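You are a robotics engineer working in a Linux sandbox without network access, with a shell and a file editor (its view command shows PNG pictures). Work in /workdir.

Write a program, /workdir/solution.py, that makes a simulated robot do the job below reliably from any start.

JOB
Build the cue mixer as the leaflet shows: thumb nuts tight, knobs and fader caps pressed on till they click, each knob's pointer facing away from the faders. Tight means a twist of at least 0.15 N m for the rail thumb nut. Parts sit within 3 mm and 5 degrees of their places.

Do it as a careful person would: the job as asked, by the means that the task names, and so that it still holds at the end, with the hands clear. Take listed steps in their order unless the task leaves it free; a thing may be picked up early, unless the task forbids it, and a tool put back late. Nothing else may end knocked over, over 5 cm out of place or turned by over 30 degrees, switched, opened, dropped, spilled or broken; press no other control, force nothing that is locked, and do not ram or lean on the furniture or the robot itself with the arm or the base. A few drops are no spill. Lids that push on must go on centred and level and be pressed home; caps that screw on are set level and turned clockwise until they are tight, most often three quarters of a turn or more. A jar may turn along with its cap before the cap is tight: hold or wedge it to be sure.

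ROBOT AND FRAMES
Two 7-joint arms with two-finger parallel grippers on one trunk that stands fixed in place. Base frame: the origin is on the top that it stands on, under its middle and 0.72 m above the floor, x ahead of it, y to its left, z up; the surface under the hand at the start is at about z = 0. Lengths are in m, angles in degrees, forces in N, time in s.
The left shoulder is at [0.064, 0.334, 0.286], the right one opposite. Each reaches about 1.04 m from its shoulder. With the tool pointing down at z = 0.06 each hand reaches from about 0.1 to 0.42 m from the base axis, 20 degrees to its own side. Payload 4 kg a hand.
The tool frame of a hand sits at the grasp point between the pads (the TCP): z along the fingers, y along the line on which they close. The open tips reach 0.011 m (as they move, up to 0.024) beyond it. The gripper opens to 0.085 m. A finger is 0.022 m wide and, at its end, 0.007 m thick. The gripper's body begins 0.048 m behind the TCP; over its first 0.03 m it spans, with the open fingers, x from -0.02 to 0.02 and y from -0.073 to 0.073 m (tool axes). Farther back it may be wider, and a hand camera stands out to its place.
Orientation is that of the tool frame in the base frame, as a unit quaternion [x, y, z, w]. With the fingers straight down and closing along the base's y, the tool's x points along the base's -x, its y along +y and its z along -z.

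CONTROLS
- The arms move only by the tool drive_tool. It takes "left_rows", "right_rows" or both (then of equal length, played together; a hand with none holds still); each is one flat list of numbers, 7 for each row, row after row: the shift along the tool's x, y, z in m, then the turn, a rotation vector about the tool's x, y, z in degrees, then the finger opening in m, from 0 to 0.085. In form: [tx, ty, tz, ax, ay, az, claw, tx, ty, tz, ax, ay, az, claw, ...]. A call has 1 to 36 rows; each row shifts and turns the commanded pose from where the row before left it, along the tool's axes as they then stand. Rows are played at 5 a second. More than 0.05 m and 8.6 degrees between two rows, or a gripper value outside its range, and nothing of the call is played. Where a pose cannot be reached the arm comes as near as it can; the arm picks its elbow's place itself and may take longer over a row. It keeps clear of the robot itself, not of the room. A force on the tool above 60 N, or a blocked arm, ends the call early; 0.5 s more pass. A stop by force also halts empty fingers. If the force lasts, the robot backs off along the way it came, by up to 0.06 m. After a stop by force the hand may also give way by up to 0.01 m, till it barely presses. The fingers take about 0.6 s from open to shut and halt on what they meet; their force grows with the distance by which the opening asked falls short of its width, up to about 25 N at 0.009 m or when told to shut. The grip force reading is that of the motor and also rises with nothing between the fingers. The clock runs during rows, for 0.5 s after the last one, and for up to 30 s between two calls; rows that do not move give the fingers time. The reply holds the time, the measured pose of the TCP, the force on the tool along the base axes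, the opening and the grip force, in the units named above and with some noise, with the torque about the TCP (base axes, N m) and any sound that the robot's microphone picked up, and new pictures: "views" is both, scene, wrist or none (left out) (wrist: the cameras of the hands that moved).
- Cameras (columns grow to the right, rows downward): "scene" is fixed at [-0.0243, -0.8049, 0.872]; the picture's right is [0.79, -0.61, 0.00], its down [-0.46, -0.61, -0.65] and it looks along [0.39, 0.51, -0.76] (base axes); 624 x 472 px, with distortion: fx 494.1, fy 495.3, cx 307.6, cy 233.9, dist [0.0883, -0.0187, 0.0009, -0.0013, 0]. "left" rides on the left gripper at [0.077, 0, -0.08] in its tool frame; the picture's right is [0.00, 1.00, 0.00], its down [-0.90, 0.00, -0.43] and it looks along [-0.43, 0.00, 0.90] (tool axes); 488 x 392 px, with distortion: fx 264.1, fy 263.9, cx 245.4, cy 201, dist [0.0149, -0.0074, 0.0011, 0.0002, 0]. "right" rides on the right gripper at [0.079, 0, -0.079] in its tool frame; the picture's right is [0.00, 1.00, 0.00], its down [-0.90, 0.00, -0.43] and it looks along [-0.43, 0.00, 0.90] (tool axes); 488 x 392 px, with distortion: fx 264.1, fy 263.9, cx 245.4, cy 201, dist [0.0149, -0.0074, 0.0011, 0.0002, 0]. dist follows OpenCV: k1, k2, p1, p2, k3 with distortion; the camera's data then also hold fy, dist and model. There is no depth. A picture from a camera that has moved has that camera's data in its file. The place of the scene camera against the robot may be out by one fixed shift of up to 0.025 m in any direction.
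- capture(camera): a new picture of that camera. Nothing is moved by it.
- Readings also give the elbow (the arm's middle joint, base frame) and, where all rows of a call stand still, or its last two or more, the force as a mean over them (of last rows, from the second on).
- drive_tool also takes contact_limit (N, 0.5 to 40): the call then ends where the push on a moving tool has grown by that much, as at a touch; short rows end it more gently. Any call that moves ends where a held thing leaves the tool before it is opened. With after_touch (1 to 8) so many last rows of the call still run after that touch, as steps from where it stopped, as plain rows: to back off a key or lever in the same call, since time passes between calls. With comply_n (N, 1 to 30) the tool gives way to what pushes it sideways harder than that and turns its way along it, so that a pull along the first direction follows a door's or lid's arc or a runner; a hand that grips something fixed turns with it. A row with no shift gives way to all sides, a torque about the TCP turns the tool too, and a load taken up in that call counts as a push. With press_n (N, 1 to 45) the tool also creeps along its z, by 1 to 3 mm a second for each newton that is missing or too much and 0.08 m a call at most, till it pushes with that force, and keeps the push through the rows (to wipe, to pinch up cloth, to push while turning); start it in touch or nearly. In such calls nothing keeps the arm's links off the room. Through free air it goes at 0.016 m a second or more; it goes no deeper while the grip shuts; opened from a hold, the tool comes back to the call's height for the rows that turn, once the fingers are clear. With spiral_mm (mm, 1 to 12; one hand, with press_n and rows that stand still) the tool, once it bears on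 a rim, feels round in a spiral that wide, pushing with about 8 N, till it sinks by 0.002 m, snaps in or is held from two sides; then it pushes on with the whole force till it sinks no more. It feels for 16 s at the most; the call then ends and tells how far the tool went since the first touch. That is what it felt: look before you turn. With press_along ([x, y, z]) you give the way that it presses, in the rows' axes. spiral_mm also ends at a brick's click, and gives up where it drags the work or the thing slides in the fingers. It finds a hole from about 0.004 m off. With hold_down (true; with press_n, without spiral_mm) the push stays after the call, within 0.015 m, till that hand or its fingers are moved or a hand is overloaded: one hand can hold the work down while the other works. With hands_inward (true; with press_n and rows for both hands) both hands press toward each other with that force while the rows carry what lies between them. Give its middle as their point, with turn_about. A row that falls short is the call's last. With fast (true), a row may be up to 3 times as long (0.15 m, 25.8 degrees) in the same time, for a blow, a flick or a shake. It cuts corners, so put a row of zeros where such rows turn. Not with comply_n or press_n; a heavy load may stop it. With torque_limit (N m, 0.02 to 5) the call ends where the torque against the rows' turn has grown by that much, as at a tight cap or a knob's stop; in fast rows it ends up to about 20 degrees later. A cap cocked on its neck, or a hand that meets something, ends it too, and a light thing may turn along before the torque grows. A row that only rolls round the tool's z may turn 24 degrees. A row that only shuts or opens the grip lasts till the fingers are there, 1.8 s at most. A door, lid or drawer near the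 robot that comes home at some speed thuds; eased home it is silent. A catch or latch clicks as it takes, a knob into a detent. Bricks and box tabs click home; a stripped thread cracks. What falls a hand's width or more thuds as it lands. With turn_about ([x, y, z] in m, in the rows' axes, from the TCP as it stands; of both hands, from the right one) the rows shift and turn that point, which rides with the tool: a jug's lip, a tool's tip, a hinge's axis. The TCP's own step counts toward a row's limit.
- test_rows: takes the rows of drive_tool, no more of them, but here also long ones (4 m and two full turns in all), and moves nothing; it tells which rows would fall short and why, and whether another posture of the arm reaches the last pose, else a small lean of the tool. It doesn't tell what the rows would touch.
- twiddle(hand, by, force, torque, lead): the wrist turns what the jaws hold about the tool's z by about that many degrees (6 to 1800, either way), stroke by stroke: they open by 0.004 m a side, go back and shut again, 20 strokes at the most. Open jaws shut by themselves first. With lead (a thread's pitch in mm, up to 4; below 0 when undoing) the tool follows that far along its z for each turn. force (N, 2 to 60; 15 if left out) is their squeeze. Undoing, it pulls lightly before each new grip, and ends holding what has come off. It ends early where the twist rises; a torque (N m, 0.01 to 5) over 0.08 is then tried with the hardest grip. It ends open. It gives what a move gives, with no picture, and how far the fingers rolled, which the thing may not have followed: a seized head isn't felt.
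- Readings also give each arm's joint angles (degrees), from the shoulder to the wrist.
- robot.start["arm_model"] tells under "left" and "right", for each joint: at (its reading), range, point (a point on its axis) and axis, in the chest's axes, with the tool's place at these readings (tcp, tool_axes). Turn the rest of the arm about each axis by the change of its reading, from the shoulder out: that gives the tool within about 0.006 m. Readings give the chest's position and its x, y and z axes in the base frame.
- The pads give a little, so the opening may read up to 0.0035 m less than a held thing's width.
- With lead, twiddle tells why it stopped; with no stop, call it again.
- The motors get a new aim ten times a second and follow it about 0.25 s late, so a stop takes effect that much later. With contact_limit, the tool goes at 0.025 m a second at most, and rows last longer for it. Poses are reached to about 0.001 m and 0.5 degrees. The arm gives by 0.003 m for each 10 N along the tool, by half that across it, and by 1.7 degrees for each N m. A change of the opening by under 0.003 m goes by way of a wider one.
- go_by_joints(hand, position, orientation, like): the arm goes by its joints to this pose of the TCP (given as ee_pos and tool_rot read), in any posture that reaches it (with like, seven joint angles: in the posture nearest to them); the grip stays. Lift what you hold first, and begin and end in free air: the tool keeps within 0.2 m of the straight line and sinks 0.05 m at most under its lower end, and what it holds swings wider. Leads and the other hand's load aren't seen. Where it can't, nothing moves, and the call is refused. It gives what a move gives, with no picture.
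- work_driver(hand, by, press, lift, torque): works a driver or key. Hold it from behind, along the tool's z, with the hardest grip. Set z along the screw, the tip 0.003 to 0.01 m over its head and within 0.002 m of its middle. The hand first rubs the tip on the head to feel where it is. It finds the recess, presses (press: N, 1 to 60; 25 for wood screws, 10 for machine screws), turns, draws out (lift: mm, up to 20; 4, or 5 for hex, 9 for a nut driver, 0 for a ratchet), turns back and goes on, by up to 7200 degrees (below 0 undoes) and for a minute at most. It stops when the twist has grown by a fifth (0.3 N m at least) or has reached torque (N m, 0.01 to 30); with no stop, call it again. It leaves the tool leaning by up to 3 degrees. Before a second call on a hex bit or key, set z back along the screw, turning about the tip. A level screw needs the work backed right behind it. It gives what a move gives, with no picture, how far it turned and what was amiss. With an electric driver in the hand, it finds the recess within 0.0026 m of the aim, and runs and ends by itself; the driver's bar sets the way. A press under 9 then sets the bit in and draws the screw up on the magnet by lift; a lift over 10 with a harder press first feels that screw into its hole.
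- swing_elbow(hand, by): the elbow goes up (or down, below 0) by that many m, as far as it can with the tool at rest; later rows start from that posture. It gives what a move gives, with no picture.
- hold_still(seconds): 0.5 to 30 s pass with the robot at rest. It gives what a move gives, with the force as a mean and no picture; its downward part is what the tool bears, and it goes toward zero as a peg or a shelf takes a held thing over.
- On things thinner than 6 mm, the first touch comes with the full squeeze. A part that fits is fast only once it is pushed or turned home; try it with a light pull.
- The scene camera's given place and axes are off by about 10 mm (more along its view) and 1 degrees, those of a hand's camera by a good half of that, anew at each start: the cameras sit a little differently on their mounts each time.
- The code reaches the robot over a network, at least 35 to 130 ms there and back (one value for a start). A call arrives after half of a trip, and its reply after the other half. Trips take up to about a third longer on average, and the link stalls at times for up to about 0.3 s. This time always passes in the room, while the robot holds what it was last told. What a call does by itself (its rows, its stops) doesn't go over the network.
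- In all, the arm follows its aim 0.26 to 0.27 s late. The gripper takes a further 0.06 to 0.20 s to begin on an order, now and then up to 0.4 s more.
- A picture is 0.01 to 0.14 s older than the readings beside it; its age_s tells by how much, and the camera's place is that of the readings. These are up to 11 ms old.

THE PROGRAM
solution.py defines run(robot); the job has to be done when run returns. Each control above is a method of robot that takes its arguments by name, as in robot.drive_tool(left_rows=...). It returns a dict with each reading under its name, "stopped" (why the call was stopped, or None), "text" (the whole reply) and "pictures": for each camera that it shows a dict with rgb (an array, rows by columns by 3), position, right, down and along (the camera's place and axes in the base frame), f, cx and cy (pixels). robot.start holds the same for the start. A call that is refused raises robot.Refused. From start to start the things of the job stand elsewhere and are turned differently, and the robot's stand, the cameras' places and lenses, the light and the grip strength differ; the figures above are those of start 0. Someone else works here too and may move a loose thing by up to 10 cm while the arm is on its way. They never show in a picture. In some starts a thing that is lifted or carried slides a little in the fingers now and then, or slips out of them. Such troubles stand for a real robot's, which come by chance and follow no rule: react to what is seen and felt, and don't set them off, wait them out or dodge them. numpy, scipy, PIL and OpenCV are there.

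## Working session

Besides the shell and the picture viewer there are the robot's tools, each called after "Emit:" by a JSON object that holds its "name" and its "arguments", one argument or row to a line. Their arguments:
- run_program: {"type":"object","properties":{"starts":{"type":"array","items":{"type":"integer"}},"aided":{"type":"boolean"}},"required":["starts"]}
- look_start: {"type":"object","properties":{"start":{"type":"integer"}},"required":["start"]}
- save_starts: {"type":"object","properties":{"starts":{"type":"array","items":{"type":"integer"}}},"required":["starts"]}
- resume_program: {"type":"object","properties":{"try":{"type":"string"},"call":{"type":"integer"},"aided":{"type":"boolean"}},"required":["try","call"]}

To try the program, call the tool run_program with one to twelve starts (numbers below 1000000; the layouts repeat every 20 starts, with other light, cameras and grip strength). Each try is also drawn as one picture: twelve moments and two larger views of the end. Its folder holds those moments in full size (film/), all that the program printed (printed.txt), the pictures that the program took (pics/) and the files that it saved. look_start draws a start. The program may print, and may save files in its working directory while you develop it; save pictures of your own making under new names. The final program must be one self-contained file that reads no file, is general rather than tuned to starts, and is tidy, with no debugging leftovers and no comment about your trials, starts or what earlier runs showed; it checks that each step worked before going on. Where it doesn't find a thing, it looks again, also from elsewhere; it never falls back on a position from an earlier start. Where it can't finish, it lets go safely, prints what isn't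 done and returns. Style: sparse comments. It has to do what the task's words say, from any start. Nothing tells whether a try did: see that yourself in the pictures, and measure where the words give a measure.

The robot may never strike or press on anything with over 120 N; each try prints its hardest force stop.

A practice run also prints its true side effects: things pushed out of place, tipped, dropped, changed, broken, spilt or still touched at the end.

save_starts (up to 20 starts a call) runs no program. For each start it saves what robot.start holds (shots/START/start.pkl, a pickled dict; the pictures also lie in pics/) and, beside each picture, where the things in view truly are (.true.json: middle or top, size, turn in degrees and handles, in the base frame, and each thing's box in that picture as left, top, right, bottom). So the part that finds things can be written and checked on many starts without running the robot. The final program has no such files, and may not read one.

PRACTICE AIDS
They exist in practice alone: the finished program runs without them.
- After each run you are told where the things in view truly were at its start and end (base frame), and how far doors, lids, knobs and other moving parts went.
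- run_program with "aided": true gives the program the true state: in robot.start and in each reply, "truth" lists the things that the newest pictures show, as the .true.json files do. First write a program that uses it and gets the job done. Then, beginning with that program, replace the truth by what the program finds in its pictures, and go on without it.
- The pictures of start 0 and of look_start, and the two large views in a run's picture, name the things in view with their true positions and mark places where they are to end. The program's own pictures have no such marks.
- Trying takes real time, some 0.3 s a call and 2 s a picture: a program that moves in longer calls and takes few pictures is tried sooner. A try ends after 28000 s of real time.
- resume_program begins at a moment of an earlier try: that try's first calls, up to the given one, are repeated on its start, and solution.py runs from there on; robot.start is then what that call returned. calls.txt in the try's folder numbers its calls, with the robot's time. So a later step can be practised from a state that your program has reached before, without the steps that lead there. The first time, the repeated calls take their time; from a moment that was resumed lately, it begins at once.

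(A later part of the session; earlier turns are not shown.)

```bash
cd /workdir && cat src/d_plan.py src/e_arms.py
```

```text
# ---------------------------------------------------------------- planning

CARRY_HEIGHT = 78.0
LOOK_OPENING = 20.0
CAMERA = pose((78, 0, -79.5), pitch=-25.5) @ pose(yaw=90)


class Move:
    """One pick and place. grip is the tool's pose in the part's frame, target the part's pose at the end."""

    def __init__(self, hand, grip, width, opening, target, release, cost):
        self.hand, self.grip, self.width, self.opening = hand, grip, width, opening
        self.target, self.release, self.cost = target, release, cost


def grips(kind, up_now, up_after, leans):
    """Tool poses in the part's frame that keep the fingertips off the ground at both ends, with widths and costs."""
    spins = azimuth(up_now) + np.arange(0, 360, 15) if kind.round else np.arange(0, 360, 90)
    spin, lean, short = grid(spins, leans, [0, 2.5, 5]).T
    across_x = (spin // 90 % 2).astype(int)
    width = np.array(kind.widths, float)[across_x]
    G = downward(kind.hold, spin, lean)
    G[:, :3, 3] += (kind.depth - short)[:, None] * G[:, :3, 2]
    floors = [(up, (kind.shape.solid @ up).min()) for up in (up_now, up_after)] + [(UP, 6.7)] * (kind is STRIP)
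    for up, floor in floors:
        lowest = G[:, :3, 3] @ up - 11 * abs(G[:, :3, 0] @ up) - (width / 2 + 12) * abs(G[:, :3, 1] @ up)
        G[:, :3, 3] += np.maximum(floor + 1.9 - lowest, 0)[:, None] * up
    aside, off_centre, depth = np.einsum("ni,nij->jn", G[:, :3, 3] - kind.hold, G[:, :3, :3])
    G[:, :3, 3] -= off_centre[:, None] * G[:, :3, 1] + 24.2 * G[:, :3, 2]
    cost = 0.3 * (kind.depth - depth) + 0.05 * abs(aside) + 0.4 * across_x * (kind is STRIP)
    keep = (depth > -2.6) & (abs(aside) < 8) & (G[:, :3, 2] @ up_now < -0.3) & (G[:, :3, 2] @ up_after < -0.3)
    return G[keep], width[keep], cost[keep]


def above(T, rise):
    """T raised without moving along the line on which the fingers close."""
    across = T[..., :3, 1]
    return shifted(T, rise * unit(UP - across * across[..., 2:]))


def rise_to_carry(kind, T):
    return max(CARRY_HEIGHT - apply(T, kind.shape.solid)[:, 2].min(), 28.0) if kind is not FRAME else 50.0


def reach_cost(hand, T, rise):
    room = np.minimum(slack(hand, T), slack(hand, above(T, rise)))
    return np.where(room > 0, np.maximum(0, 1 - room / 15), np.inf)


def finger_room(obstacles, T, rise, width, gaps):
    """The first of the openings that fits at T and on the way down to it, and a cost for tightness."""
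    for gap in gaps:
        room = obstacles.clearance(T, width + gap, width)
        if room > 0.9:
            higher = min(obstacles.clearance(above(T, r), width + gap) for r in (5, rise / 2, rise))
            if higher > 0.9:
                return width + gap, 0.12 * (gaps[0] - gap) + 0.15 * max(0, 6 - higher)
    return None, np.inf


def cheapest(kind, obstacles, T, options, accept=None, patience=150):
    """The cheapest of (cost, hand, grip, width, target) that the fingers have room for."""
    best, at_pick = None, {}
    for cost, hand, G, width, target in sorted(options, key=lambda option: option[0]):
        if not patience or cost > (best.cost - 0.1 if best else 1e9):
            break
        if G.tobytes() not in at_pick:
            at_pick[G.tobytes()] = finger_room(obstacles, T @ G, rise_to_carry(kind, T), width, (12, 8, 4.5))
        opening, tight = at_pick[G.tobytes()]
        if opening:
            patience -= 1
            release, tight_after = finger_room(obstacles, target @ G, rise_to_carry(kind, target), width, (8, 4.5))
            cost += tight + tight_after
            if release and (not best or cost < best.cost) and (not accept or accept(target)):
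                best = Move(hand, G, width, opening, target, release, cost)
    return best


def plan_fitting(kind, obstacles, T, goal, hand_costs):
    """A move that brings the part to its place, with the tool as upright as it can be, or None."""
    for leans in ([0], [-8, 8], [-15, 15], [-22, 22]):
        G, width, cost = grips(kind, T[2, :3], UP, leans)
        if kind is KNOB:
            cost = cost + 0.6 * abs(G[:, 1, 1])
        options = []
        for hand, target in itertools.product(HANDS, goal @ pose(yaw=kind.spins)) if len(G) else ():
            roll = joints(hand, target @ G)[:, 6]
            total = (cost + hand_costs[hand] + reach_cost(hand, T @ G, rise_to_carry(kind, T))
                     + reach_cost(hand, target @ G, rise_to_carry(kind, target))
                     + abs(roll - joints(hand, T @ G)[:, 6]) / 400 + abs(roll) / 600)
            if kind is NUT:
                total += sum(reach_cost(hand, target @ pose(yaw=yaw) @ G, 10) for yaw in (-35, 35))
            options += [(total[i], hand, G[i], width[i], target) for i in np.flatnonzero(np.isfinite(total))]
        move = cheapest(kind, obstacles, T, options)
        if move:
            return move
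    return None


def turned(T, axis, angle):
    """T turned clockwise about an upright axis."""
    return pose(axis, -np.asarray(angle, float)) @ shifted(T, -axis)


def stroke_range(hand, T, axis, obstacles, opening):
    """How far the tool can turn back and on about an upright axis."""
    ends = []
    for way in (-6, 6):
        angle = 0
        while abs(angle) < 300:
            now, then = turned(T, axis, [angle, angle + way])
            if (min(slack(hand, then), slack(hand, shifted(then, -7 * UP))) < 0.5 or obstacles.clearance(then, opening) < 1
                    or abs(joints(hand, then) - joints(hand, now)).max() > 20):
                break
            angle += way
        ends.append(angle)
    return ends


def free_spots(world, thing):
    room = world.free_room(thing)[::6, ::6]
    for need in ((45, 30, 20) if thing.kind.small else (thing.kind.shape.radius + 12, thing.kind.shape.radius, 50)):
        if (room > need).sum() > 25:
            break
    return Mosaic.point(6 * np.argwhere(room > need), 0)


def resting_poses(kind, up, spots):
    """The part on each spot of the table with that one of its directions up, in twelve turns."""
    R = nudged(np.eye(4), np.r_[0, 0, 0, unit(np.cross(up + [1e-6, 0, 0], UP)) * angle_between(up, UP)])
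    height = -(kind.shape.solid @ up).min()
    return (pose((spots + height * UP)[:, None], np.arange(0, 360, 30.0)) @ R).reshape(-1, 4, 4)


def plan_regrasp(world, obstacles, thing, goal, hand_costs):
    """A move that leaves the part on the table, more upright or within better reach, or None."""
    kind, T, up = thing.kind, thing.T, thing.T[2, :3]
    spots = free_spots(world, thing)
    onward = np.full(len(spots), np.inf)
    for hand in HANDS:
        if np.isfinite(upright_cost(hand, goal[:3, 3] + 20 * UP, 30)):
            onward = np.minimum(onward, hand_costs[hand] + 2 * upright_cost(hand, spots + 40 * UP, 90))
    onward = np.minimum(onward, 6) + (norm(spots - thing.middle, axis=1) + 0.5 * norm(spots - goal[:3, 3], axis=1)) / 300
    best = np.argsort(onward)[:200]
    best = np.r_[best[:30], best[30::5]]
    spots, onward = spots[best], np.repeat(onward[best], 12)
    sides = heading(azimuth(up) * kind.round + np.array([0, 180] if kind is STRIP else [0, 90, 180, 270]))
    rests = [UP] + sorted(sides, key=lambda side: -side @ up) * int(up[2] < 0.7) + [-UP] * int(up[2] < -0.7)
    for rest in rests:
        targets = resting_poses(kind, rest, spots)
        G, width, cost = grips(kind, up, rest, np.arange(-180, 180, 6))
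        tilt, tilt_after = angle_between(G[:, :3, 2], -up), angle_between(G[:, :3, 2], -rest)
        cost = cost + (tilt / 40) ** 2 + (tilt_after / 60) ** 2
        options = []
        for hand in HANDS if len(G) else ():
            total = cost + hand_costs[hand] + reach_cost(hand, T @ G, rise_to_carry(kind, T))
            usable = (i for i in np.argsort(total)[:600] if np.isfinite(total[i])
                      and finger_room(obstacles, T @ G[i], rise_to_carry(kind, T), width[i], (4.5,))[0])
            for i in itertools.islice(usable, 8):
                turn = abs(joints(hand, targets @ G[i]) - joints(hand, T @ G[i])).max(1)
                each = total[i] + onward + turn / 150 + 2 * reach_cost(hand, targets @ G[i], CARRY_HEIGHT)
                options += [(each[j], hand, G[i], width[i], targets[j]) for j in np.flatnonzero(np.isfinite(each))]

        def helps(target):
            return obstacles.distance(apply(target, kind.shape.solid)) > 8 and (
                rest[2] < 0.5 or plan_fitting(kind, obstacles, target, goal, hand_costs))

        move = cheapest(kind, obstacles, T, options, helps, 500)
        if move:
            return move
    return None


def upright_cost(hand, at, rise):
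    return reach_cost(hand, downward(at, azimuth(at - SHOULDER[hand])), rise)


def plan_route(hand, start, goal, obstacles, opening, load=None):
    """Poses to go to by the joints, one after the other, the last being the goal; or None."""
    here = tool_at(hand, start[None])[0]
    between = tool_at(hand, (start + joints(hand, goal))[None] / 2)[0]

    def raised(T, up, out):
        return shifted(T, up * UP + out * heading(azimuth(T[:3, 3] - SHOULDER[hand])))

    def room_at(T):
        room = obstacles.clearance(T, opening)
        if load is not None:
            room = min(room, obstacles.distance(apply(T, load)), apply(T, load)[:, 2].min() - BOARD)
        return room

    routes = [[]]
    for up, out in [(30, 0), (80, 0), (40, -100), (40, 100), (160, 0), (140, -150), (100, 180), (260, -100), (240, -250)]:
        routes += [[raised(between, up, out)], [raised(here, up, out), raised(goal, up, out)]]
    need = min(12.0, room_at(here) - 1.5, room_at(goal) - 1.5)
    best = (min(need - 2, 2.0), None)
    for route in routes:
        if any(slack(hand, T) < 0 for T in route):
            continue
        room, ends = np.inf, [start] + [joints(hand, T) for T in route + [goal]]
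        for a, b in zip(ends, ends[1:]):
            count = int(abs(b - a) @ [0.4, 0.3, 0.1, 0.2, 0.1, 0.15, 0.08]) + 3
            for T in tool_at(hand, np.linspace(a, b, count)[1:]):
                room = min(room, room_at(T))
                if room <= best[0]:
                    break
        if room >= need:
            return route + [goal]
        if room > best[0]:
            best = (room, route + [goal])
    return best[1]


def viewpoints(hand, X, distance, slant):
    """Tool poses from which the hand's camera has the points X in view and does not shade them, with costs."""
    target = X.mean(0)
    bearing, yaw, lean, tilt, far = grid(np.arange(0, 360, 20), np.arange(0, 360, 30), [5, 25, 42],
                                         [0.5 * slant, slant, 1.4 * slant], [1, 1.3, 1.7]).T
    sight = np.sin(np.radians(tilt))[:, None] * heading(bearing) + np.cos(np.radians(tilt))[:, None] * UP
    T = downward(target + distance * far[:, None] * sight, bearing + yaw, lean) @ pose(-CAMERA[:3, 3])
    Y = apply(inv(T @ CAMERA), X)
    x, y = np.moveaxis(Y[..., :2] / np.maximum(Y[..., 2:], 1), -1, 0)
    cut_off = ((abs(x) > 0.84) | (y < -0.66) | (y > np.where(abs(x) > 0.35, 0.25, 0.08))).mean(1)
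    shade = sum(np.maximum(0, 1 - angle_between(apply(T, z * UP) - target, UP) / 40) for z in (0, -80, -200))
    cost = 3 * (far - 1) + abs(tilt - slant) / 15 + 0.8 * shade + 8 * cut_off
    keep = (cut_off < 0.3) & (slack(hand, T) > 2) & (apply(T, 24 * UP)[:, 2] > 62)
    return T[keep], sight[keep], cost[keep]


# ---------------------------------------------------------------- moving the arms

class Setback(Exception):
    """A step did not go as planned."""


class Slipped(Setback):
    """The held part has left the fingers."""


class Arms:
    def __init__(self, robot, world):
        self.robot, self.world, self.reply = robot, world, robot.start
        self.mounts = {hand: Mount() for hand in HANDS}
        self.aim = {hand: tool_reading(robot.start, hand) for hand in HANDS}
        self.claw = {hand: 85.0 for hand in HANDS}
        self.parked = set()
        self.hand = HANDS[0]
        self.held = self.move = None
        self.clicked = False

    @property
    def tool(self):
        return tool_reading(self.reply, self.hand)

    @property
    def opening(self):
        return 1000 * self.reply[self.hand + "_opening"]

    def angles(self, hand):
        return np.array(self.reply[hand + "_joint angles"])

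    def call(self, control, **arguments):
        try:
            self.reply = getattr(self.robot, control)(**arguments)
        except self.robot.Refused as refusal:
            raise Setback(f"{control} was refused: {refusal}") from None
        self.clicked |= "snap" in self.reply["text"] or "click" in self.reply["text"]
        if self.held and ("left the tool" in self.reply["text"] or self.opening < 0.4 * self.move.width):
            self.aim[self.hand] = self.tool
            raise Slipped(f"the {self.held.kind.name} slipped out")
        return self.reply

    def play(self, path, claw=None, **options):
        """Plays one row for each pose. Tells whether the tool got to the last one."""
        hand, start = self.hand, self.aim[self.hand]
        if claw is not None:
            self.claw[hand] = claw
        if len(path) > 36:
            return self.play(path[:36], **options) and self.play(path[36:], **options)
        rows = [np.r_[D[:3, 3] / 1000, Rotation.from_matrix(D[:3, :3]).as_rotvec(degrees=True), self.claw[hand] / 1000]
                for D in inv(np.array([start, *path[:-1]])) @ np.array(path)]
        reply = self.call("drive_tool", **{hand + "_rows": np.concatenate(rows).round(7).tolist()}, **options)
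        self.aim[hand] = path[-1]
        if "press_n" in options or reply["stopped"] or "is now the measured" in reply["text"]:
            self.aim[hand] = self.tool
        return not reply["stopped"] and norm(self.tool[:3, 3] - path[-1][:3, 3]) < 4

    def drive(self, T, step=25.0, still=0, **options):
        return self.play(straight(self.aim[self.hand], T, step) + [T] * still, **options)

    def stay(self, rows=1, **options):
        return self.play([self.aim[self.hand]] * rows, **options)

    def fingers(self, opening):
        if abs(self.claw[self.hand] - opening) > 1:
            self.stay(claw=opening)

    def hop(self, T):
        reply = self.call("go_by_joints", hand=self.hand, position=(T[:3, 3] / 1000).tolist(),
                          orientation=Rotation.from_matrix(T[:3, :3]).as_quat().tolist(), like=joints(self.hand, T).tolist())
        arrived = not reply["stopped"] and norm(self.tool[:3, 3] - T[:3, 3]) < 5 and turn_between(self.tool, T) < 3
        self.aim[self.hand] = T if arrived else self.tool
        if not arrived:
            raise Setback(f"the arm fell short: {reply['stopped']}")

    def travel(self, T, obstacles=None):
        load = apply(inv(self.move.grip), self.held.kind.shape.solid[::5]) if self.held else None
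        route = plan_route(self.hand, self.angles(self.hand), T, obstacles or self.world.obstacles(self.held),
                           self.opening, load)
        if route is None:
            raise Setback("no clear way for the arm")
        self.parked.discard(self.hand)
        for stop in route:
            self.hop(stop)

    def use(self, hand):
        """Makes this the working hand, with the other one out of its way."""
        for other in set(HANDS) - {hand} - self.parked:
            self.park(other)
        self.hand = hand

    def park(self, hand):
        self.hand = hand
        self.travel(downward(beside(hand, 96, 340), 96 * SIDE[hand]))
        self.parked.add(hand)

    def picture(self):
        self.stay(views="wrist")
        return View(self.hand, self.reply, self.mounts[self.hand])

    def look_at(self, X, count, distance, slant=30, earlier=()):
        """Pictures of the points X from directions well apart."""
        obstacles, target = self.world.obstacles(self.held), X.mean(0)
        poses, sights, costs = viewpoints(self.hand, X, distance, slant)
        beyond = np.arange(norm(X - target, axis=1).max() + 14, distance, 8)[:, None]
        views = []
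        if not self.held and self.claw[self.hand] > 40:
            self.fingers(LOOK_OPENING)
        for _ in range(count + 3 if len(poses) else 0):
            total = costs + abs(joints(self.hand, poses) - self.angles(self.hand)).max(1) / 120
            for view in [*earlier, *views]:
                total += 4 * np.maximum(0, 1 - angle_between(sights, view.eye - target) / (1.6 * slant))
            best = (np.inf, None)
            for i in np.argsort(total)[:400]:
                if total[i] >= best[0]:
                    break
                if obstacles.clearance(poses[i], self.opening) > (19 if self.held else 12):
                    hidden = len(beyond) and obstacles.distance(target + beyond * sights[i]) < 10
                    best = min(best, (total[i] + 3 * hidden, i))
            if best[1] is None:
                break
            costs[best[1]] = np.inf
            try:
                self.travel(poses[best[1]], obstacles)
                views.append(self.picture())
            except Slipped:
                raise
            except Setback:
                costs[norm(poses[:, :3, 3] - poses[best[1], :3, 3], axis=1) < 70] += 2
            if len(views) == count:
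                break
        return views


def beside(hand, outward, radius, z=360.0):
    return SHOULDER[hand] * [1, 1, 0] + radius * heading(outward * SIDE[hand]) + z * UP
```

```bash
cd /workdir && cat src/f_job.py src/harness.py src/rec.py tools/ed.py tools/dev.py tools/trace.py tools/pics.py
```

```text
# ---------------------------------------------------------------- the job

THREAD_PITCH = 1.0


class NotFound(Setback):
    """A part is nowhere to be seen."""


class Builder:
    def __init__(self, robot):
        self.world = World()
        self.arms = Arms(robot, self.world)
        self.surveys = 0
        self.mishaps = dict.fromkeys(HANDS, 0)

    def survey(self):
        """Pictures of the whole table from high up, from other places each time."""
        arms, views = self.arms, []
        stations = [(-72, 360), (-48, 470), (-24, 340), (0, 540), (24, 340), (48, 500), (72, 360), (96, 420)]
        if self.surveys:
            stations = [(outward + (9, -9, 0)[self.surveys % 3], 860 - radius) for outward, radius in stations]
        self.surveys += 1
        for hand in sorted(HANDS, key=lambda h: SIDE[h] * arms.aim[h][1, 3]):
            arms.use(hand)
            arms.fingers(4)
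            for outward, radius in stations[::-1] if hand in arms.parked else stations:
                try:
                    arms.travel(downward(beside(hand, outward, radius), (outward - 90) * SIDE[hand], 25))
                    views.append(arms.picture())
                except Setback:
                    continue
            if SIDE[hand] * azimuth(arms.aim[hand][:3, 3] - SHOULDER[hand]) > 85:
                arms.parked.add(hand)
        return views

    def get_ready(self):
        """Finds the frame, calibrates both hand cameras on it and maps the table."""
        arms, world = self.arms, self.world
        for arms.hand in HANDS:
            arms.drive(shifted(arms.tool, max(1.0, 370 - arms.tool[2, 3]) * UP), claw=4)
        for _ in range(3):
            overview = self.survey()
            world.frame = find_frame(overview)
            if world.frame is not None:
                break
        else:
            raise Setback("the frame was not found")
        for hand, mount in arms.mounts.items():
            mount.table_colour = table_colour([view for view in overview if view.hand == hand])
        world.frame = calibrate(overview, world.frame)
        world.take_stock(overview)
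        close = []
        for hand in sorted(HANDS, key=lambda h: h != arms.hand):
            arms.use(hand)
            close += arms.look_at(apply(world.frame, grid([-125, 0, 125], [-98, 0, 98], [39])), 5, 265, 24)
        world.frame = calibrate(overview + close, world.frame)
        world.take_stock(overview)

    def hand_costs(self):
        return {hand: 0.5 * (hand != self.arms.hand) + 0.8 * self.mishaps[hand] for hand in HANDS}

    def hand_for(self, at, goal=None):
        def cost(hand):
            total = self.hand_costs()[hand] + min(upright_cost(hand, at + 20 * UP, 70), 3)
            total += max(0, norm((at - SHOULDER[hand])[:2]) - 640) / 60
            return total + (0 if goal is None else min(upright_cost(hand, goal + 20 * UP, 30), 1))

        return min(HANDS, key=cost)

    def inspect(self, thing, goal):
        """Looks closely at a part and updates its kind and pose. If it is not there, it is struck off."""
        self.arms.use(self.hand_for(thing.middle, goal))
        if thing.kind in (STRIP, RAIL):
            kinds, extent, distance, reach = [thing.kind], apply(thing.T, 1.05 * thing.kind.shape.hull), 235, 20
        else:
            kinds, extent, distance, reach = SMALL_KINDS[thing.colour], ring(thing.middle, 22, 6), 205, 12
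        views = self.arms.look_at(extent, 3, distance, 32)
        score, kind, T = recognise(kinds, thing.colour, views, thing.T, reach) if len(views) > 1 else (0, None, None)
        if score < (0.5 if thing.colour == "black" else 0.33):
            self.world.things.remove(thing)
            self.world.not_found.append((thing.colour, thing.middle))
            return False
        thing.kind, thing.T, thing.certainty = kind, settled(kind, T), 1.0
        self.world.things = [t for t in self.world.things if t is thing or norm((t.middle - thing.middle)[:2]) > 11]
        return True

    def search_near(self, at):
        """Looks for missing parts round the spot where one was last known to be."""
        self.arms.use(self.hand_for(at * [1, 1, 0]))
        views = self.arms.look_at(ring(at * [1, 1, 0], 150, 10), 4, 340, 24)
        if views:
            mosaic = Mosaic(views)
            self.world.find_long_parts(mosaic)
            self.world.find_small_parts(mosaic)

    def next_part(self, slot):
        """A part for the slot, just looked at."""
        world, goal = self.world, apply(self.world.frame, slot.T[:3, 3])
        for surveyed in range(3):
            if surveyed:
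                world.take_stock(self.survey())
            for _ in range(12):
                things = [thing for thing in world.things if thing.colour == slot.colour and thing.kind in (slot.kind, None)]
                if not things:
                    break
                thing = min(things, key=lambda t: t.trouble - t.certainty - t.T[2, 2] / 2 + norm(t.middle - goal) / 2000)
                if self.inspect(thing, goal):
                    if thing.kind is slot.kind:
                        return thing
                elif thing.certainty > 0.55:
                    self.search_near(thing.middle)
        raise NotFound(f"no {slot.colour} {slot.kind.name} was found")

    def pick(self, thing, move):
        arms, T = self.arms, thing.T @ move.grip
        top = above(T, rise_to_carry(thing.kind, thing.T))
        arms.use(move.hand)
        arms.travel(top)
        if not arms.drive(T, 5, claw=move.opening, contact_limit=5):
            raise Setback("the fingers did not get down to the part")
        arms.fingers(0)
        if not -4.5 < arms.opening - move.width < 2:
            raise Setback("the grip missed the part")
        arms.held, arms.move = thing, move
        arms.picture()
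        arms.drive(top, 12)

    def let_go(self):
        arms, move, kind = self.arms, self.arms.move, self.arms.held.kind
        arms.held = None
        arms.fingers(move.release)
        arms.drive(above(arms.aim[arms.hand], rise_to_carry(kind, move.target)), 12)

    def set_down(self):
        arms, thing, move = self.arms, self.arms.held, self.arms.move
        T = move.target @ move.grip
        arms.travel(above(T, rise_to_carry(thing.kind, move.target)))
        if arms.drive(above(T, 6), 5, contact_limit=4):
            arms.drive(above(T, -0.5), 1.5, contact_limit=3)
        thing.T = arms.tool @ inv(move.grip)
        self.let_go()

    def take_part(self, slot):
        """Picks up a part for the slot, first standing it up or bringing it within reach if need be."""
        world, goal = self.world, self.world.frame @ slot.T
        for _ in range(8):
            thing = self.next_part(slot)
            obstacles, upright = world.obstacles(thing), angle_between(thing.T[:3, 2], UP) < 12
            move = upright and plan_fitting(thing.kind, obstacles, thing.T, goal, self.hand_costs())
            if move:
                return self.pick(thing, move)
            move = plan_regrasp(world, obstacles, thing, goal, self.hand_costs())
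            if move:
                self.pick(thing, move)
                self.set_down()
            else:
                thing.trouble += 1
        raise Setback(f"no {slot.kind.name} could be gripped")

    def insert(self, slot):
        arms, move, kind = self.arms, self.arms.move, slot.kind
        arms.travel(above(move.target @ move.grip, rise_to_carry(kind, move.target)))
        arms.picture()
        seat = move.target @ move.grip

        def height():
            return arms.tool[2, 3] - seat[2, 3]

        def entered():
            return arms.clicked if kind in (KNOB, CAP) else height() < (kind.entry - 2 if kind is NUT else 2)

        if not arms.drive(above(seat, kind.entry + 4), 5, contact_limit=4):
            raise Setback("something is in the way")
        arms.clicked = False
        arms.drive(above(seat, -1), 1.2 if kind.small else 2, contact_limit=3.5)
        down = (-seat[2, :3]).tolist()
        if not entered():
            arms.stay(4, press_n=14 if kind in (KNOB, CAP) else 8, spiral_mm=4, press_along=down)
        if not entered():
            raise Setback(f"the {kind.name} did not go on")
        thing = arms.held
        if kind is NUT:
            arms.held = None
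            self.screw_down(move.target[:3, 3], seat[2, 3])
            arms.held = thing
        self.let_go()
        self.world.things.remove(thing)

    def screw_down(self, axis, lowest):
        """Runs the held nut down with a light grip, stroke by stroke, and tightens it with a firm one."""
        arms, move = self.arms, self.arms.move
        start = arms.aim[arms.hand]
        axis = apply(start @ inv(move.grip), 0 * UP)
        back, on = stroke_range(arms.hand, start, axis, self.world.obstacles(), move.release)
        step = 20 if angle_between(start[:3, 2], -UP) < 3 else 8
        angle = total = 0.0

        def stroke(to, step, feed):
            angles = np.linspace(angle, to, int(abs(to - angle) // step) + 2)[1:]
            sunk = np.minimum((total + feed * (angles - angle)) / 360 * THREAD_PITCH, start[2, 3] - lowest)
            return shifted(turned(start, axis, angles), -sunk[:, None] * UP)

        while total < 12 * 360:
            if on - angle < 30:
                arms.fingers(move.release)
                arms.play(stroke(back, step, 0), fast=step > 8)
                angle = back
            arms.fingers(move.width - 5)
            free = arms.play(stroke(on, step, 1), torque_limit=0.08, fast=step > 8)
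            reached = on if free else angle + (azimuth(turned(start, axis, angle)[:3, 1]) - azimuth(arms.tool[:3, 1]) + 20) % 360 - 20
            angle, total = reached, total + reached - angle
            if not free:
                arms.stay(2)
                arms.fingers(0)
                if on - angle < 30:
                    continue
                free = arms.play(stroke(min(on, angle + 60), 2, 1), torque_limit=0.2)
                arms.stay(2)
                if not free:
                    return
                angle, total = min(on, angle + 60), total + min(on - angle, 60)
        raise Setback("the thumb nut did not get tight")

    def look_at_mixer(self):
        arms, world = self.arms, self.world
        arms.use(self.hand_for(world.frame[:3, 3] + 60 * UP))
        views = arms.look_at(apply(world.frame, grid([-125, 0, 125], [-98, 0, 98], [39])), 3, 265, 22)
        T, quality = refine(FRAME_TRIM, TINTS["wood"], views, world.frame, (9, 5, 3, 2, 1.5, 1.5), (30, 30, 0.01, 0.01, 0.01, 10))
        world.frame = level(T, 0)
        return views

    def recover(self, setback):
        """Frees the hand after a setback."""
        arms, world, thing = self.arms, self.world, self.arms.held
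        arms.held = None
        if thing and not isinstance(setback, Slipped):
            arms.held, move = thing, arms.move
            arms.drive(shifted(arms.aim[arms.hand], rise_to_carry(thing.kind, arms.tool @ inv(move.grip)) * UP), 4, contact_limit=8)
            move.target = thing.T
            return self.set_down()
        arms.fingers(max(arms.claw[arms.hand], arms.opening + 6))
        arms.drive(shifted(arms.aim[arms.hand], max(1.0, 115 - arms.tool[2, 3]) * UP), 12)
        if thing:
            world.things.remove(thing)
            self.search_near(arms.tool[:3, 3])

    def fit(self, slot):
        setback = None
        for _ in range(6):
            try:
                if setback:
                    self.recover(setback)
                self.take_part(slot)
                self.insert(slot)
                slot.done = True
                return
            except NotFound:
                raise
            except Setback as error:
                setback = error
                print(f"{slot}: {setback}")
        self.recover(setback)

    def build(self):
        self.get_ready()
        for _, slots in itertools.groupby(self.world.slots, lambda slot: slot.kind):
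            for slot in slots:
                self.fit(slot)
            self.look_at_mixer()
import sys,glob,time,pickle,os,traceback
os.environ['OMP_NUM_THREADS']='1'; os.environ['OPENBLAS_NUM_THREADS']='1'
from rec import Recorder
for f in sorted(glob.glob('/workdir/src/[a-z]_*.py')): exec(compile(open(f).read(),f,'exec'))
cv2.setNumThreads(1)
np.set_printoptions(precision=2,suppress=True,linewidth=250)
LOG=open('log.txt','w'); REC=None; T0=time.time()
def log(*a): print(f'[{REC._n}]',*a,file=LOG,flush=True)
def collect(robot):
    global REC
    REC=robot=Recorder(robot); b=Builder(robot); b.get_ready(); W=b.world
    pickle.dump(({h:(m.offset,m.shift,m.table_colour) for h,m in b.arms.mounts.items()},W.frame),open('cal.pkl','wb'))
    log('ready',time.time()-T0,time.process_time()); out=[]
    for t in sorted(W.things,key=lambda t:t.middle[1]):
        n=REC._n; T=t.T.copy(); k=t.kind and t.kind.name
        try: ok=b.inspect(t,None)
        except Setback as e: log('setback',e); continue
        out.append((k,t.colour,T,n,REC._n,t.certainty)); log(t.colour,ok,t.kind and t.kind.name,t.middle,angle_between(t.T[:3,2],UP).round())
        pickle.dump(out,open('insp.pkl','wb'))
    import resource; print('real',round(time.time()-T0),'cpu',round(time.process_time()),'MB',resource.getrusage(0).ru_maxrss//1000)

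KN={k.name:k for k in (STRIP,RAIL,NUT,KNOB,CAP)}
def dump(b):
    W=b.world; d=dict(W.__dict__); d['things']=[dict(t.__dict__,kind=t.kind and t.kind.name) for t in W.things]; d['slots']=[(s.T,s.done) for s in W.slots]; d.pop('fixed')
    pickle.dump((d,{h:m.__dict__ for h,m in b.arms.mounts.items()},b.arms.claw,b.arms.parked,b.arms.hand),open(f'state{REC._n}.pkl','wb'))
def restore(b,path):
    d,M,b.arms.claw,b.arms.parked,b.arms.hand=pickle.load(open(path,'rb')); W=b.world
    for s,(T,done) in zip(W.slots,d.pop('slots')): s.T,s.done=T,done
    for t in d.pop('things'):
        th=Thing(None,None,None); th.__dict__.update(t,kind=KN.get(t['kind'])); W.things.append(th)
    W.__dict__.update(d); b.surveys=1
    for h in HANDS: b.arms.mounts[h].__dict__.update(M[h])
EV=open('events.pkl','wb')
def event(tag,**k): pickle.dump(dict(k,tag=tag,n=REC._n),EV); EV.flush()
def hook(cls,name,before=None,after=None):
    f=getattr(cls,name)
    def g(self,*a,**k):
        n=REC._n; x=before(self,*a,**k) if before else None
        try: r=f(self,*a,**k)
        except Setback as e: log('  !',name,type(e).__name__,e); raise
        if after: after(self,r,n,x,*a,**k)
        return r
    setattr(cls,name,g)
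def tilt(T): return int(angle_between(T[:3,2],UP).round())
INSP=[]
def _insp(b,r,n,x,t,*a,**k):
    INSP.append((x[0],t.colour,x[1],n,REC._n,t.certainty)); pickle.dump(INSP,open('insp.pkl','wb')); log('inspect',t.colour,r,t.kind and t.kind.name,t.middle.round(),tilt(t.T))
def _pick(b,t,m): log('pick',m.hand,'lean',180-tilt(m.grip),'open',round(m.opening-m.width),'to',m.target[:3,3].round()); event('pick',kind=t.kind.name,colour=t.colour,T=t.T,grip=m.grip,target=m.target,hand=m.hand)
def _ready(b,*a):
    pickle.dump(({h:(m.offset,m.shift,m.table_colour) for h,m in b.arms.mounts.items()},b.world.frame),open('cal.pkl','wb')); log('ready',b.world.frame[:2,3],len(b.world.things)); dump(b)
def _fit(b,r,n,x,s): log('DONE' if s.done else 'FAILED',s,b.arms.reply['time_s'],'real',round(time.time()-T0)); dump(b)
hook(Builder,'inspect',lambda b,t,*a,**k:(t.kind and t.kind.name,t.T.copy()),_insp)
hook(Builder,'pick',_pick); hook(Builder,'get_ready',None,_ready); hook(Builder,'fit',None,_fit)
hook(Builder,'insert',lambda b,s:event('insert',slot=s.T,frame=b.world.frame))
for nm in ('set_down','search_near','survey','recover','screw_down'): hook(Builder,nm,lambda b,*a,nm=nm,**k:log(nm))
hook(Builder,'look_at_mixer',lambda b,*a,**k:event('mixer',frame=b.world.frame),lambda b,*a,**k:log('mixer',b.world.frame[:2,3],azimuth(b.world.frame[:3,0]).round(2)))
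def start(robot):
    global REC
    REC=Recorder(robot); return Builder(REC)
def usage():
    import resource; print('real',round(time.time()-T0),'cpu',round(time.process_time()),'MB',resource.getrusage(0).ru_maxrss//1000)
def full(robot):
    b=start(robot)
    try: b.build()
    except Exception: log(traceback.format_exc()); print(traceback.format_exc()[-400:])
    usage()
import pickle,time
class Recorder:
    def __init__(s,robot):
        s._r=robot; s.start=robot.start; s.Refused=robot.Refused; s._f=open('rec.pkl','wb'); s._n=0; s._t0=time.time(); s._put('start',{},robot.start)
    def _put(s,name,kw,r): pickle.dump((name,kw,r,time.time()-s._t0),s._f); s._f.flush()
    def __getattr__(s,name):
        def f(**kw):
            s._n+=1
            try: r=getattr(s._r,name)(**kw)
            except s.Refused as e:
                s._put(name,kw,str(e)); raise
            s._put(name,kw,r); return r
        return f
def load(path):
    out=[]
    with open(path+'/rec.pkl','rb') as f:
        while True:
            try: out.append(pickle.load(f))
            except Exception: return out
A,B,C,D,E,F=['/workdir/src/'+n+'.py' for n in 'a_geom b_vision c_world d_plan e_arms f_job'.split()]
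def sub(f,a,b):
    s=open(f).read(); assert a in s,(f,a); open(f,'w').write(s.replace(a,b))
def between(f,a,b,new):
    s=open(f).read(); i=s.index(a); j=s.index(b,i) if b else len(s); open(f,'w').write(s[:i]+new+s[j:])
import sys,glob,time,pickle; sys.path.insert(0,'/workdir/src'); sys.path.insert(0,'/workdir/tools')
import rec
from sh import grid as mont
for f in sorted(glob.glob('/workdir/src/[a-z]_*.py')): exec(compile(open(f).read(),f,'exec'))
np.set_printoptions(precision=2,suppress=True,linewidth=200)
def views_of(run,mounts=None):
    R=rec.load('/workdir/runs/'+run); mounts=mounts or {h:Mount() for h in HANDS}; vs=[]; truth={}
    for i,(n,kw,r,t) in enumerate(R):
        if isinstance(r,str): continue
        for x in r.get('truth',[]): truth[(x['name'],tuple(x['centre']))]=x
        for h in r['pictures']:
            if i and h!='scene': v=View(h,r,mounts[h]); v.i=i; v.truth=r.get('truth'); vs.append(v)
    return vs,mounts,list(truth.values())
def old_views(run,mounts):
    vs=[]
    for i,(n,h,d) in enumerate(pickle.load(open(f'/workdir/runs/{run}/shots.pkl','rb'))): v=View(h,d,mounts[h]); v.i=i; v.name=n; vs.append(v)
    return vs
def crop(v,X,half,out=240,shape=None,T=None,g=.75,text=''):
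    c=v.project(np.array(X,float)); s=out/(2*half*v.scale(np.array(X,float)))
    M=np.array([[s,0,out/2-s*c[0]],[0,s,out/2-s*c[1]]]); im=cv2.warpAffine((255*(v.rgb/255.)**g).astype(np.uint8),M,(out,out),flags=cv2.INTER_CUBIC)
    if shape is not None:
        for u in shape.edges(v,T)[1]: cv2.circle(im,tuple(np.clip(M@np.r_[u,1],-999,9999).round().astype(int).tolist()),1,(0,255,255),-1)
    cv2.putText(im,text,(2,12),0,.42,(255,0,255),1)
    return im
def cal_mounts(run):
    c,F=pickle.load(open((glob.glob(f'/workdir/runs/{run}/cal_joint.pkl')+[f'/workdir/runs/{run}/cal.pkl'])[0],'rb')); m={h:Mount() for h in HANDS}
    for h in HANDS:
        m[h].offset,m[h].shift=c[h][:2]
        if len(c[h])>2: m[h].table_colour=c[h][2]
    return m,F
COL=dict(red=(220,0,0),blue=(0,60,255),black=(0,0,0),orange=(255,120,0),brass=(170,140,0),cream=(255,230,150),green=(0,170,0),yellow=(255,230,0),grey=(120,120,140),steel=(0,200,200))
TC={'vocal strip':'cream','guitar strip':'green','drum strip':'yellow','master strip':'grey','clamp rail':'steel','rail thumb nut':'brass'}
def tcol(n): return TC.get(n) or dict(vocal='red',guitar='blue',drum='black',master='orange',mixer='')[n.split()[0]]
def draw_world(W):
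    im=np.full(Mosaic.SIZE+(3,),255,np.uint8); im[W.top]=(230,200,230); im[W.table]=(215,225,215); im[Mosaic.cell(W.obstacles().points)]=(150,150,150); im[W.boards]=(220,190,150)
    for t in W.things: im[Mosaic.cell(t.points())]=COL[t.colour]
    return cv2.resize(im[::-1,::-1],None,fx=1.7,fy=1.7,interpolation=cv2.INTER_NEAREST)
def check_stock(W,tr):
    from collections import Counter
    c=Counter(t.colour for t in W.things); want=dict(red=3,blue=3,black=3,orange=1,brass=4,cream=1,green=1,yellow=1,grey=1,steel=2)
    out=[f'{k}:{c[k]}/{n}' for k,n in want.items() if c[k]!=n]
    for x in tr:
        if 'frame' in x['name']: continue
        P=np.array(x['centre'])*1000; L=[t for t in W.things if t.colour==tcol(x['name'])]
        if not L: continue
        t=min(L,key=lambda t:norm(t.middle-P)); e=t.middle-P
        dy=wrap(azimuth(t.T[:3,0])-x['yaw']) if t.kind is STRIP else 0
        if norm(e)>(3 if t.kind else 9) or abs(dy)>3: out.append(f"{x['name']} off {e.round()} dyaw {dy:.0f} tilt {angle_between(t.T[:3,2],UP):.0f}/{x['tilt']}")
    return out

def insp(run):
    m,F=cal_mounts(run); vs,m,tr=views_of(run,m); out=[]
    for k,c,T,a,b,cert in pickle.load(open(f'/workdir/runs/{run}/insp.pkl','rb')):
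        V=[v for v in vs if a<v.i<=b]; L=[x for x in tr if 'frame' not in x['name'] and tcol(x['name'])==c and norm(np.array(x['centre'])*1000-T[:3,3])<25]
        out.append(dict(kind=k,colour=c,T=T,views=V,truth=L[0] if L else None,run=run,a=a))
    return out,vs,F,tr
KN={k.name:k for k in (STRIP,RAIL,NUT,KNOB,CAP)}
import sys; sys.path.insert(0,'/workdir/tools')
from dev import *
import re
for a in sys.argv[1:]:
    run,_,idx=a.partition(':'); R=rec.load('/workdir/runs/'+run); print('==',run)
    for i in [j for x in idx.split(',') for j in range(int(x.split('-')[0]),int(x.split('-')[-1])+1)]:
        n,kw,r,t=R[i]; h=kw.get('hand') or ('left' if 'left_rows' in kw else 'right')
        if isinstance(r,str): print(i,n[:5],'REFUSED',r[:60],(np.array(kw.get('position',0))*1000).round(),np.round(kw.get('like',0))); continue
        T=tool_reading(r,h); o=' '.join(f'{k[:4]}={v}' for k,v in kw.items() if k in ('contact_limit','torque_limit','press_n','spiral_mm','by'))
        rows=np.array(kw.get(h+'_rows',np.zeros(7))).reshape(-1,7); heard=re.findall('heard: (.*)',r['text']); f=lambda v,d=1:','.join(f'{x:.{d}f}' for x in v)
        print(i,n[0]+h[0],f"{r['time_s']:.1f}",f(T[:3,3]),f"yaw{azimuth(T[:3,1]):.0f} o{r[h+'_opening']*1000:.1f} g{r[h+'_grasp_force']:.0f} F",f(r.get(h+'_mean force',r[h+'_wrist_force'])),'Tz',r[h+'_torque'][2],f"q3={r[h+'_joint angles'][2]:.0f}",o,*heard,(r['stopped'] or '').split(';')[0].replace('stopped in ','').replace(f' ({h} hand)','')[:70],'PIC'*len(r['pictures']))
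import sys; sys.path.insert(0,'/workdir/src'); sys.path.insert(0,'/workdir/tools')
import rec,cv2
from sh import grid
# usage: pics.py scale ncols run:idx,idx ... (idx = call numbers, a-b ranges; none = all)
sc=float(sys.argv[1]); n=int(sys.argv[2]); ims=[]
for a in sys.argv[3:]:
    run,_,idx=a.partition(':'); R=rec.load('/workdir/runs/'+run)
    I=[j for x in idx.split(',') for j in (range(int(x.split('-')[0]),int(x.split('-')[-1])+1))] if idx else range(1,len(R))
    for i in I:
        if i>=len(R) or isinstance(R[i][2],str): continue
        for h,p in R[i][2]['pictures'].items():
            im=cv2.resize(p['rgb'],None,fx=sc,fy=sc,interpolation=cv2.INTER_AREA if sc<1 else cv2.INTER_CUBIC); cv2.putText(im,f'{run[4:]} {i} {h[0]}',(5,15),0,0.45,(255,0,255),1); ims.append(im)
grid(ims,n,'/workdir/my/z.png')
```

```bash
cd /workdir && cat runs/019_start42/log.txt | cut -c1-130 | head -230
```

```text
[2] survey
[56] ready [ 309.87 -336.82] 22
[66] inspect cream True strip [370. -24.  31.] 0
[66] pick left lean 0 open 12 to [ 244. -336.   34.]
[78] DONE cream strip at (-66, 0) 209.8 real 258
[85] inspect green True strip [282. 218.  22.] 0
[85] pick left lean 0 open 12 to [ 288. -337.   34.]
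[95]   ! insert Setback the strip did not go on
[95] recover
[96] set_down
[107] inspect green True strip [283. 218.  22.] 0
[107] pick left lean 0 open 12 to [ 288. -337.   34.]
[117]   ! insert Setback the strip did not go on
[117] recover
[118] set_down
[128] inspect green True strip [284. 218.  22.] 0
[128] pick left lean 0 open 12 to [ 288. -337.   34.]
[138]   ! insert Setback the strip did not go on
[138] recover
[139] set_down
[150] inspect green True strip [284. 218.  22.] 0
[150] pick left lean 0 open 12 to [ 288. -337.   34.]
[161] DONE green strip at (-22, 0) 480.0 real 622
[168] inspect yellow True strip [ 589. -284.   22.] 0
[168] pick right lean 0 open 12 to [ 332. -337.   34.]
[178]   ! insert Setback the strip did not go on
[178] recover
[179] set_down
[181]   ! set_down Slipped the strip slipped out
[181]   ! recover Slipped the strip slipped out
[181] recover
[183] search_near
[197] inspect yellow True strip [ 597. -282.   22.] 0
[197] pick right lean 0 open 12 to [ 332. -337.   34.]
[209] DONE yellow strip at (22, 0) 650.2 real 826
[215] inspect grey True strip [ 294. -119.   31.] 0
[215] pick right lean 0 open 12 to [ 376. -337.   34.]
[226] DONE grey strip at (66, 0) 705.7 real 883
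[232] mixer [ 309.79 -336.84] -0.35
[238] inspect steel True rail [ 434. -605.   20.] 0
[238] pick right lean 0 open 12 to [ 310. -255.   45.]
[249] DONE steel rail at (0, 82) 758.6 real 932
[260] inspect steel True rail [ 474. -605.   20.] 0
[260] pick right lean 0 open 12 to [ 309. -419.   45.]
[271] DONE steel rail at (0, -82) 826.3 real 1005
[277] mixer [ 309.75 -336.96] -0.36
[283] inspect brass True thumb nut [ 242. -467.    8.] 0
[283] pick right lean 15 open 12 to [ 206. -254.   58.]
[292] screw_down
[456] DONE brass thumb nut at (-104, 82) 1129.2 real 1469
[462] inspect brass True thumb nut [ 323. -746.    8.] 0
[462] pick right lean 15 open 12 to [ 205. -418.   58.]
[471] screw_down
[617] DONE brass thumb nut at (-104, -82) 1428.5 real 2015
[623] inspect brass True thumb nut [ 334. -834.    8.] 0
[623] pick right lean 0 open 12 to [ 414. -256.   58.]
[632] screw_down
[669] twiddle the twist at the wrist rose to the torque asked for 41.0 2 -4.8999999999999915
[671] DONE brass thumb nut at (104, 82) 1573.5 real 2272
[680] inspect brass False None [ 696. -560.    9.] 0
[686] inspect brass True thumb nut [ 142. -749.    8.] 0
[686] pick right lean 0 open 12 to [ 413. -420.   58.]
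[695] screw_down
[728] twiddle None 120.0 2 -4.8999999999999915
[730] DONE brass thumb nut at (104, -82) 1720.9 real 2522
[736] mixer [ 309.39 -337.54] -0.48
[742] inspect red True fader cap [ 131. -478.    7.] 0
[748] inspect red True knob [ 287. -496.   18.] 0
[748] pick right lean 15 open 12 to [ 244. -280.   52.]
[758]   ! insert Setback the knob did not go on
[758] recover
[759] set_down
[770] inspect red True knob [ 289. -495.   18.] 0
[770] pick right lean 15 open 12 to [ 244. -280.   52.]
[781] DONE red knob at (-66, 57) 1836.2 real 2659
[791] inspect blue True knob [ 515. -382.    9.] 0
[791] pick right lean 8 open 12 to [ 288. -280.   52.]
[803] DONE blue knob at (-22, 57) 1878.3 real 2713
[810] inspect black True knob [ 328. -454.    9.] 90
[810] pick right lean 108 open 4 to [ 500. -404.    9.]
[815] set_down
[826] inspect black True fader cap [ 141. -658.    7.] 0
[832] inspect black True knob [ 376. -776.    9.] 0
[832] pick right lean 0 open 12 to [ 332. -281.   52.]
[838]   ! insert Slipped the knob slipped out
[838] recover
[840] search_near
[856] inspect black True knob [ 363. -451.    9.] 90
[862] inspect black True knob [ 504. -403.    9.] 90
[862] pick right lean 72 open 12 to [ 620. -428.    9.]
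[867] set_down
[879] inspect black True knob [ 620. -428.    9.] 180
[879] pick right lean 162 open 12 to [ 620. -404.    9.]
[886] set_down
[899] inspect black True knob [ 620. -404.    9.] 90
[899] pick right lean 90 open 12 to [ 620. -404.    9.]
[904] set_down
[915] inspect black True knob [ 619. -404.    9.] 90
[915] pick right lean 90 open 12 to [ 620. -404.    9.]
[922] set_down
[933] inspect black True knob [ 618. -405.    9.] 90
[933] pick right lean 90 open 12 to [ 620. -404.    9.]
[940] set_down
[953] inspect black True knob [ 619. -405.    9.] 90
[953] pick right lean 90 open 12 to [ 620. -404.    9.]
[960] set_down
[973] inspect black True knob [ 621. -405.    9.] 90
[973] pick right lean 90 open 12 to [ 620. -404.    9.]
[979] set_down
[984] recover
[992] inspect black True knob [ 619. -404.    9.] 90
[992] pick right lean 90 open 12 to [ 620. -404.    9.]
[999] set_down
[1010] inspect black True knob [ 620. -405.    9.] 90
[1010] pick right lean 90 open 12 to [ 620. -404.    9.]
[1017] set_down
[1028] inspect black True knob [ 620. -404.    9.] 90
[1028] pick right lean 90 open 12 to [ 620. -404.    9.]
[1035] set_down
[1048] inspect black True knob [ 622. -405.    9.] 90
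[1048] pick right lean 90 open 12 to [ 620. -404.    9.]
[1054] set_down
[1065] inspect black True knob [ 617. -404.    9.] 90
[1065] pick right lean 90 open 12 to [ 620. -404.    9.]
[1072] set_down
[1085] inspect black True knob [ 620. -403.    9.] 90
[1085] pick right lean 90 open 12 to [ 620. -404.    9.]
[1092] set_down
[1105] inspect black True knob [ 622. -405.    9.] 90
[1105] pick right lean 90 open 12 to [ 620. -404.    9.]
[1111] set_down
[1122] inspect black True knob [ 618. -406.    9.] 90
[1122] pick right lean 90 open 12 to [ 620. -404.    9.]
[1129] set_down
[1134] recover
[1142] inspect black True knob [ 619. -404.    9.] 90
[1142] pick right lean 90 open 12 to [ 620. -404.    9.]
[1149] set_down
[1162] inspect black True knob [ 620. -404.    9.] 90
[1162] pick right lean 90 open 12 to [ 620. -404.    9.]
[1169] set_down
[1182] inspect black True knob [ 621. -403.    9.] 90
[1182] pick right lean 90 open 12 to [ 620. -404.    9.]
[1188] set_down
[1199] inspect black True knob [ 619. -405.    9.] 90
[1199] pick right lean 90 open 12 to [ 620. -404.    9.]
[1206] set_down
[1217] inspect black True knob [ 620. -403.    9.] 90
[1217] pick right lean 90 open 12 to [ 620. -404.    9.]
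[1224] set_down
[1237] inspect black True knob [ 619. -404.    9.] 90
[1237] pick right lean 90 open 12 to [ 620. -404.    9.]
[1243] set_down
[1254] inspect black True knob [ 620. -403.    9.] 90
[1254] pick right lean 90 open 12 to [ 620. -404.    9.]
[1261] set_down
[1274] inspect black True knob [ 616. -403.    9.] 90
[1274] pick right lean 90 open 12 to [ 620. -404.    9.]
[1281] set_down
[1286] recover
[1296] inspect black True knob [ 620. -403.    9.] 90
[1296] pick right lean 90 open 12 to [ 620. -404.    9.]
[1303] set_down
[1314] inspect black True knob [ 619. -405.    9.] 90
[1314] pick right lean 90 open 12 to [ 620. -404.    9.]
[1321] set_down
[1332] inspect black True knob [ 617. -401.    9.] 90
[1332] pick right lean 90 open 12 to [ 620. -404.    9.]
[1339] set_down
[1352] inspect black True knob [ 622. -404.    9.] 90
[1352] pick right lean 90 open 12 to [ 620. -404.    9.]
[1359] set_down
[1372] inspect black True knob [ 616. -403.    9.] 90
[1372] pick right lean 90 open 12 to [ 620. -404.    9.]
[1379] set_down
[1392] inspect black True knob [ 619. -405.    9.] 90
[1392] pick right lean 90 open 12 to [ 620. -404.    9.]
[1399] set_down
[1412] inspect black True knob [ 620. -406.    9.] 90
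[1412] pick right lean 90 open 12 to [ 620. -404.    9.]
[1418] set_down
[1429] inspect black True knob [ 621. -404.    9.] 90
[1429] pick right lean 90 open 12 to [ 620. -404.    9.]
[1436] set_down
[1441] recover
[1451] inspect black True knob [ 619. -405.    9.] 90
[1451] pick right lean 90 open 12 to [ 620. -404.    9.]
[1458] set_down
[1471] inspect black True knob [ 620. -403.    9.] 90
[1471] pick right lean 90 open 12 to [ 620. -404.    9.]
[1478] set_down
[1491] inspect black True knob [ 620. -404.    9.] 90
[1491] pick right lean 72 open 12 to [ 596. -428.    9.]
[1497]   ! pick Slipped the knob slipped out
[1497] recover
[1499] search_near
[1507] FAILED black knob at (22, 57) 3350.4 real 4105
[1513] inspect red True knob [ 286. -641.   18.] 0
[1513] pick right lean 15 open 12 to [ 244. -315.   52.]
[1526] DONE red knob at (-66, 22) 3390.6 real 4144
[1532] inspect blue True knob [ 179. -588.    9.] 0
[1532] pick right lean 8 open 12 to [ 288. -315.   52.]
[1543] DONE blue knob at (-22, 22) 3431.6 real 4177
[1550] inspect black False None [604.  16.  18.] 0
[1556] inspect black False None [336. 296.  18.] 0
[1563] inspect black True knob [ 363. -452.    9.] 90
[1569] inspect black True knob [ 363. -452.    9.] 90
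[1575] inspect black True knob [ 363. -452.    9.] 90
[1581] inspect black True knob [ 363. -452.    9.] 90
[1587] inspect black True knob [ 363. -452.    9.] 90
[1593] inspect black True knob [ 363. -452.    9.] 90
[1599] inspect black True knob [ 363. -452.    9.] 90
[1605] inspect black True knob [ 363. -452.    9.] 90
[1605] recover
[1613] inspect black True knob [ 363. -452.    9.] 90
[1619] inspect black True knob [ 363. -452.    9.] 90
[1625] inspect black True knob [ 363. -452.    9.] 90
[1631] inspect black True knob [ 363. -452.    9.] 90
[1637] inspect black True knob [ 363. -452.    9.] 90
[1643] inspect black True knob [ 363. -452.    9.] 90
[1649] inspect black True knob [ 363. -452.    9.] 90
[1655] inspect black True knob [ 363. -452.    9.] 90
[1655] recover
[1663] inspect black True knob [ 363. -452.    9.] 90
[1669] inspect black True knob [ 363. -452.    9.] 90
[1675] inspect black True knob [ 363. -452.    9.] 90
[1681] inspect black True knob [ 363. -452.    9.] 90
[1687] inspect black True knob [ 363. -452.    9.] 90
[1693] inspect black True knob [ 363. -452.    9.] 90
[1699] inspect black True knob [ 363. -452.    9.] 90
```

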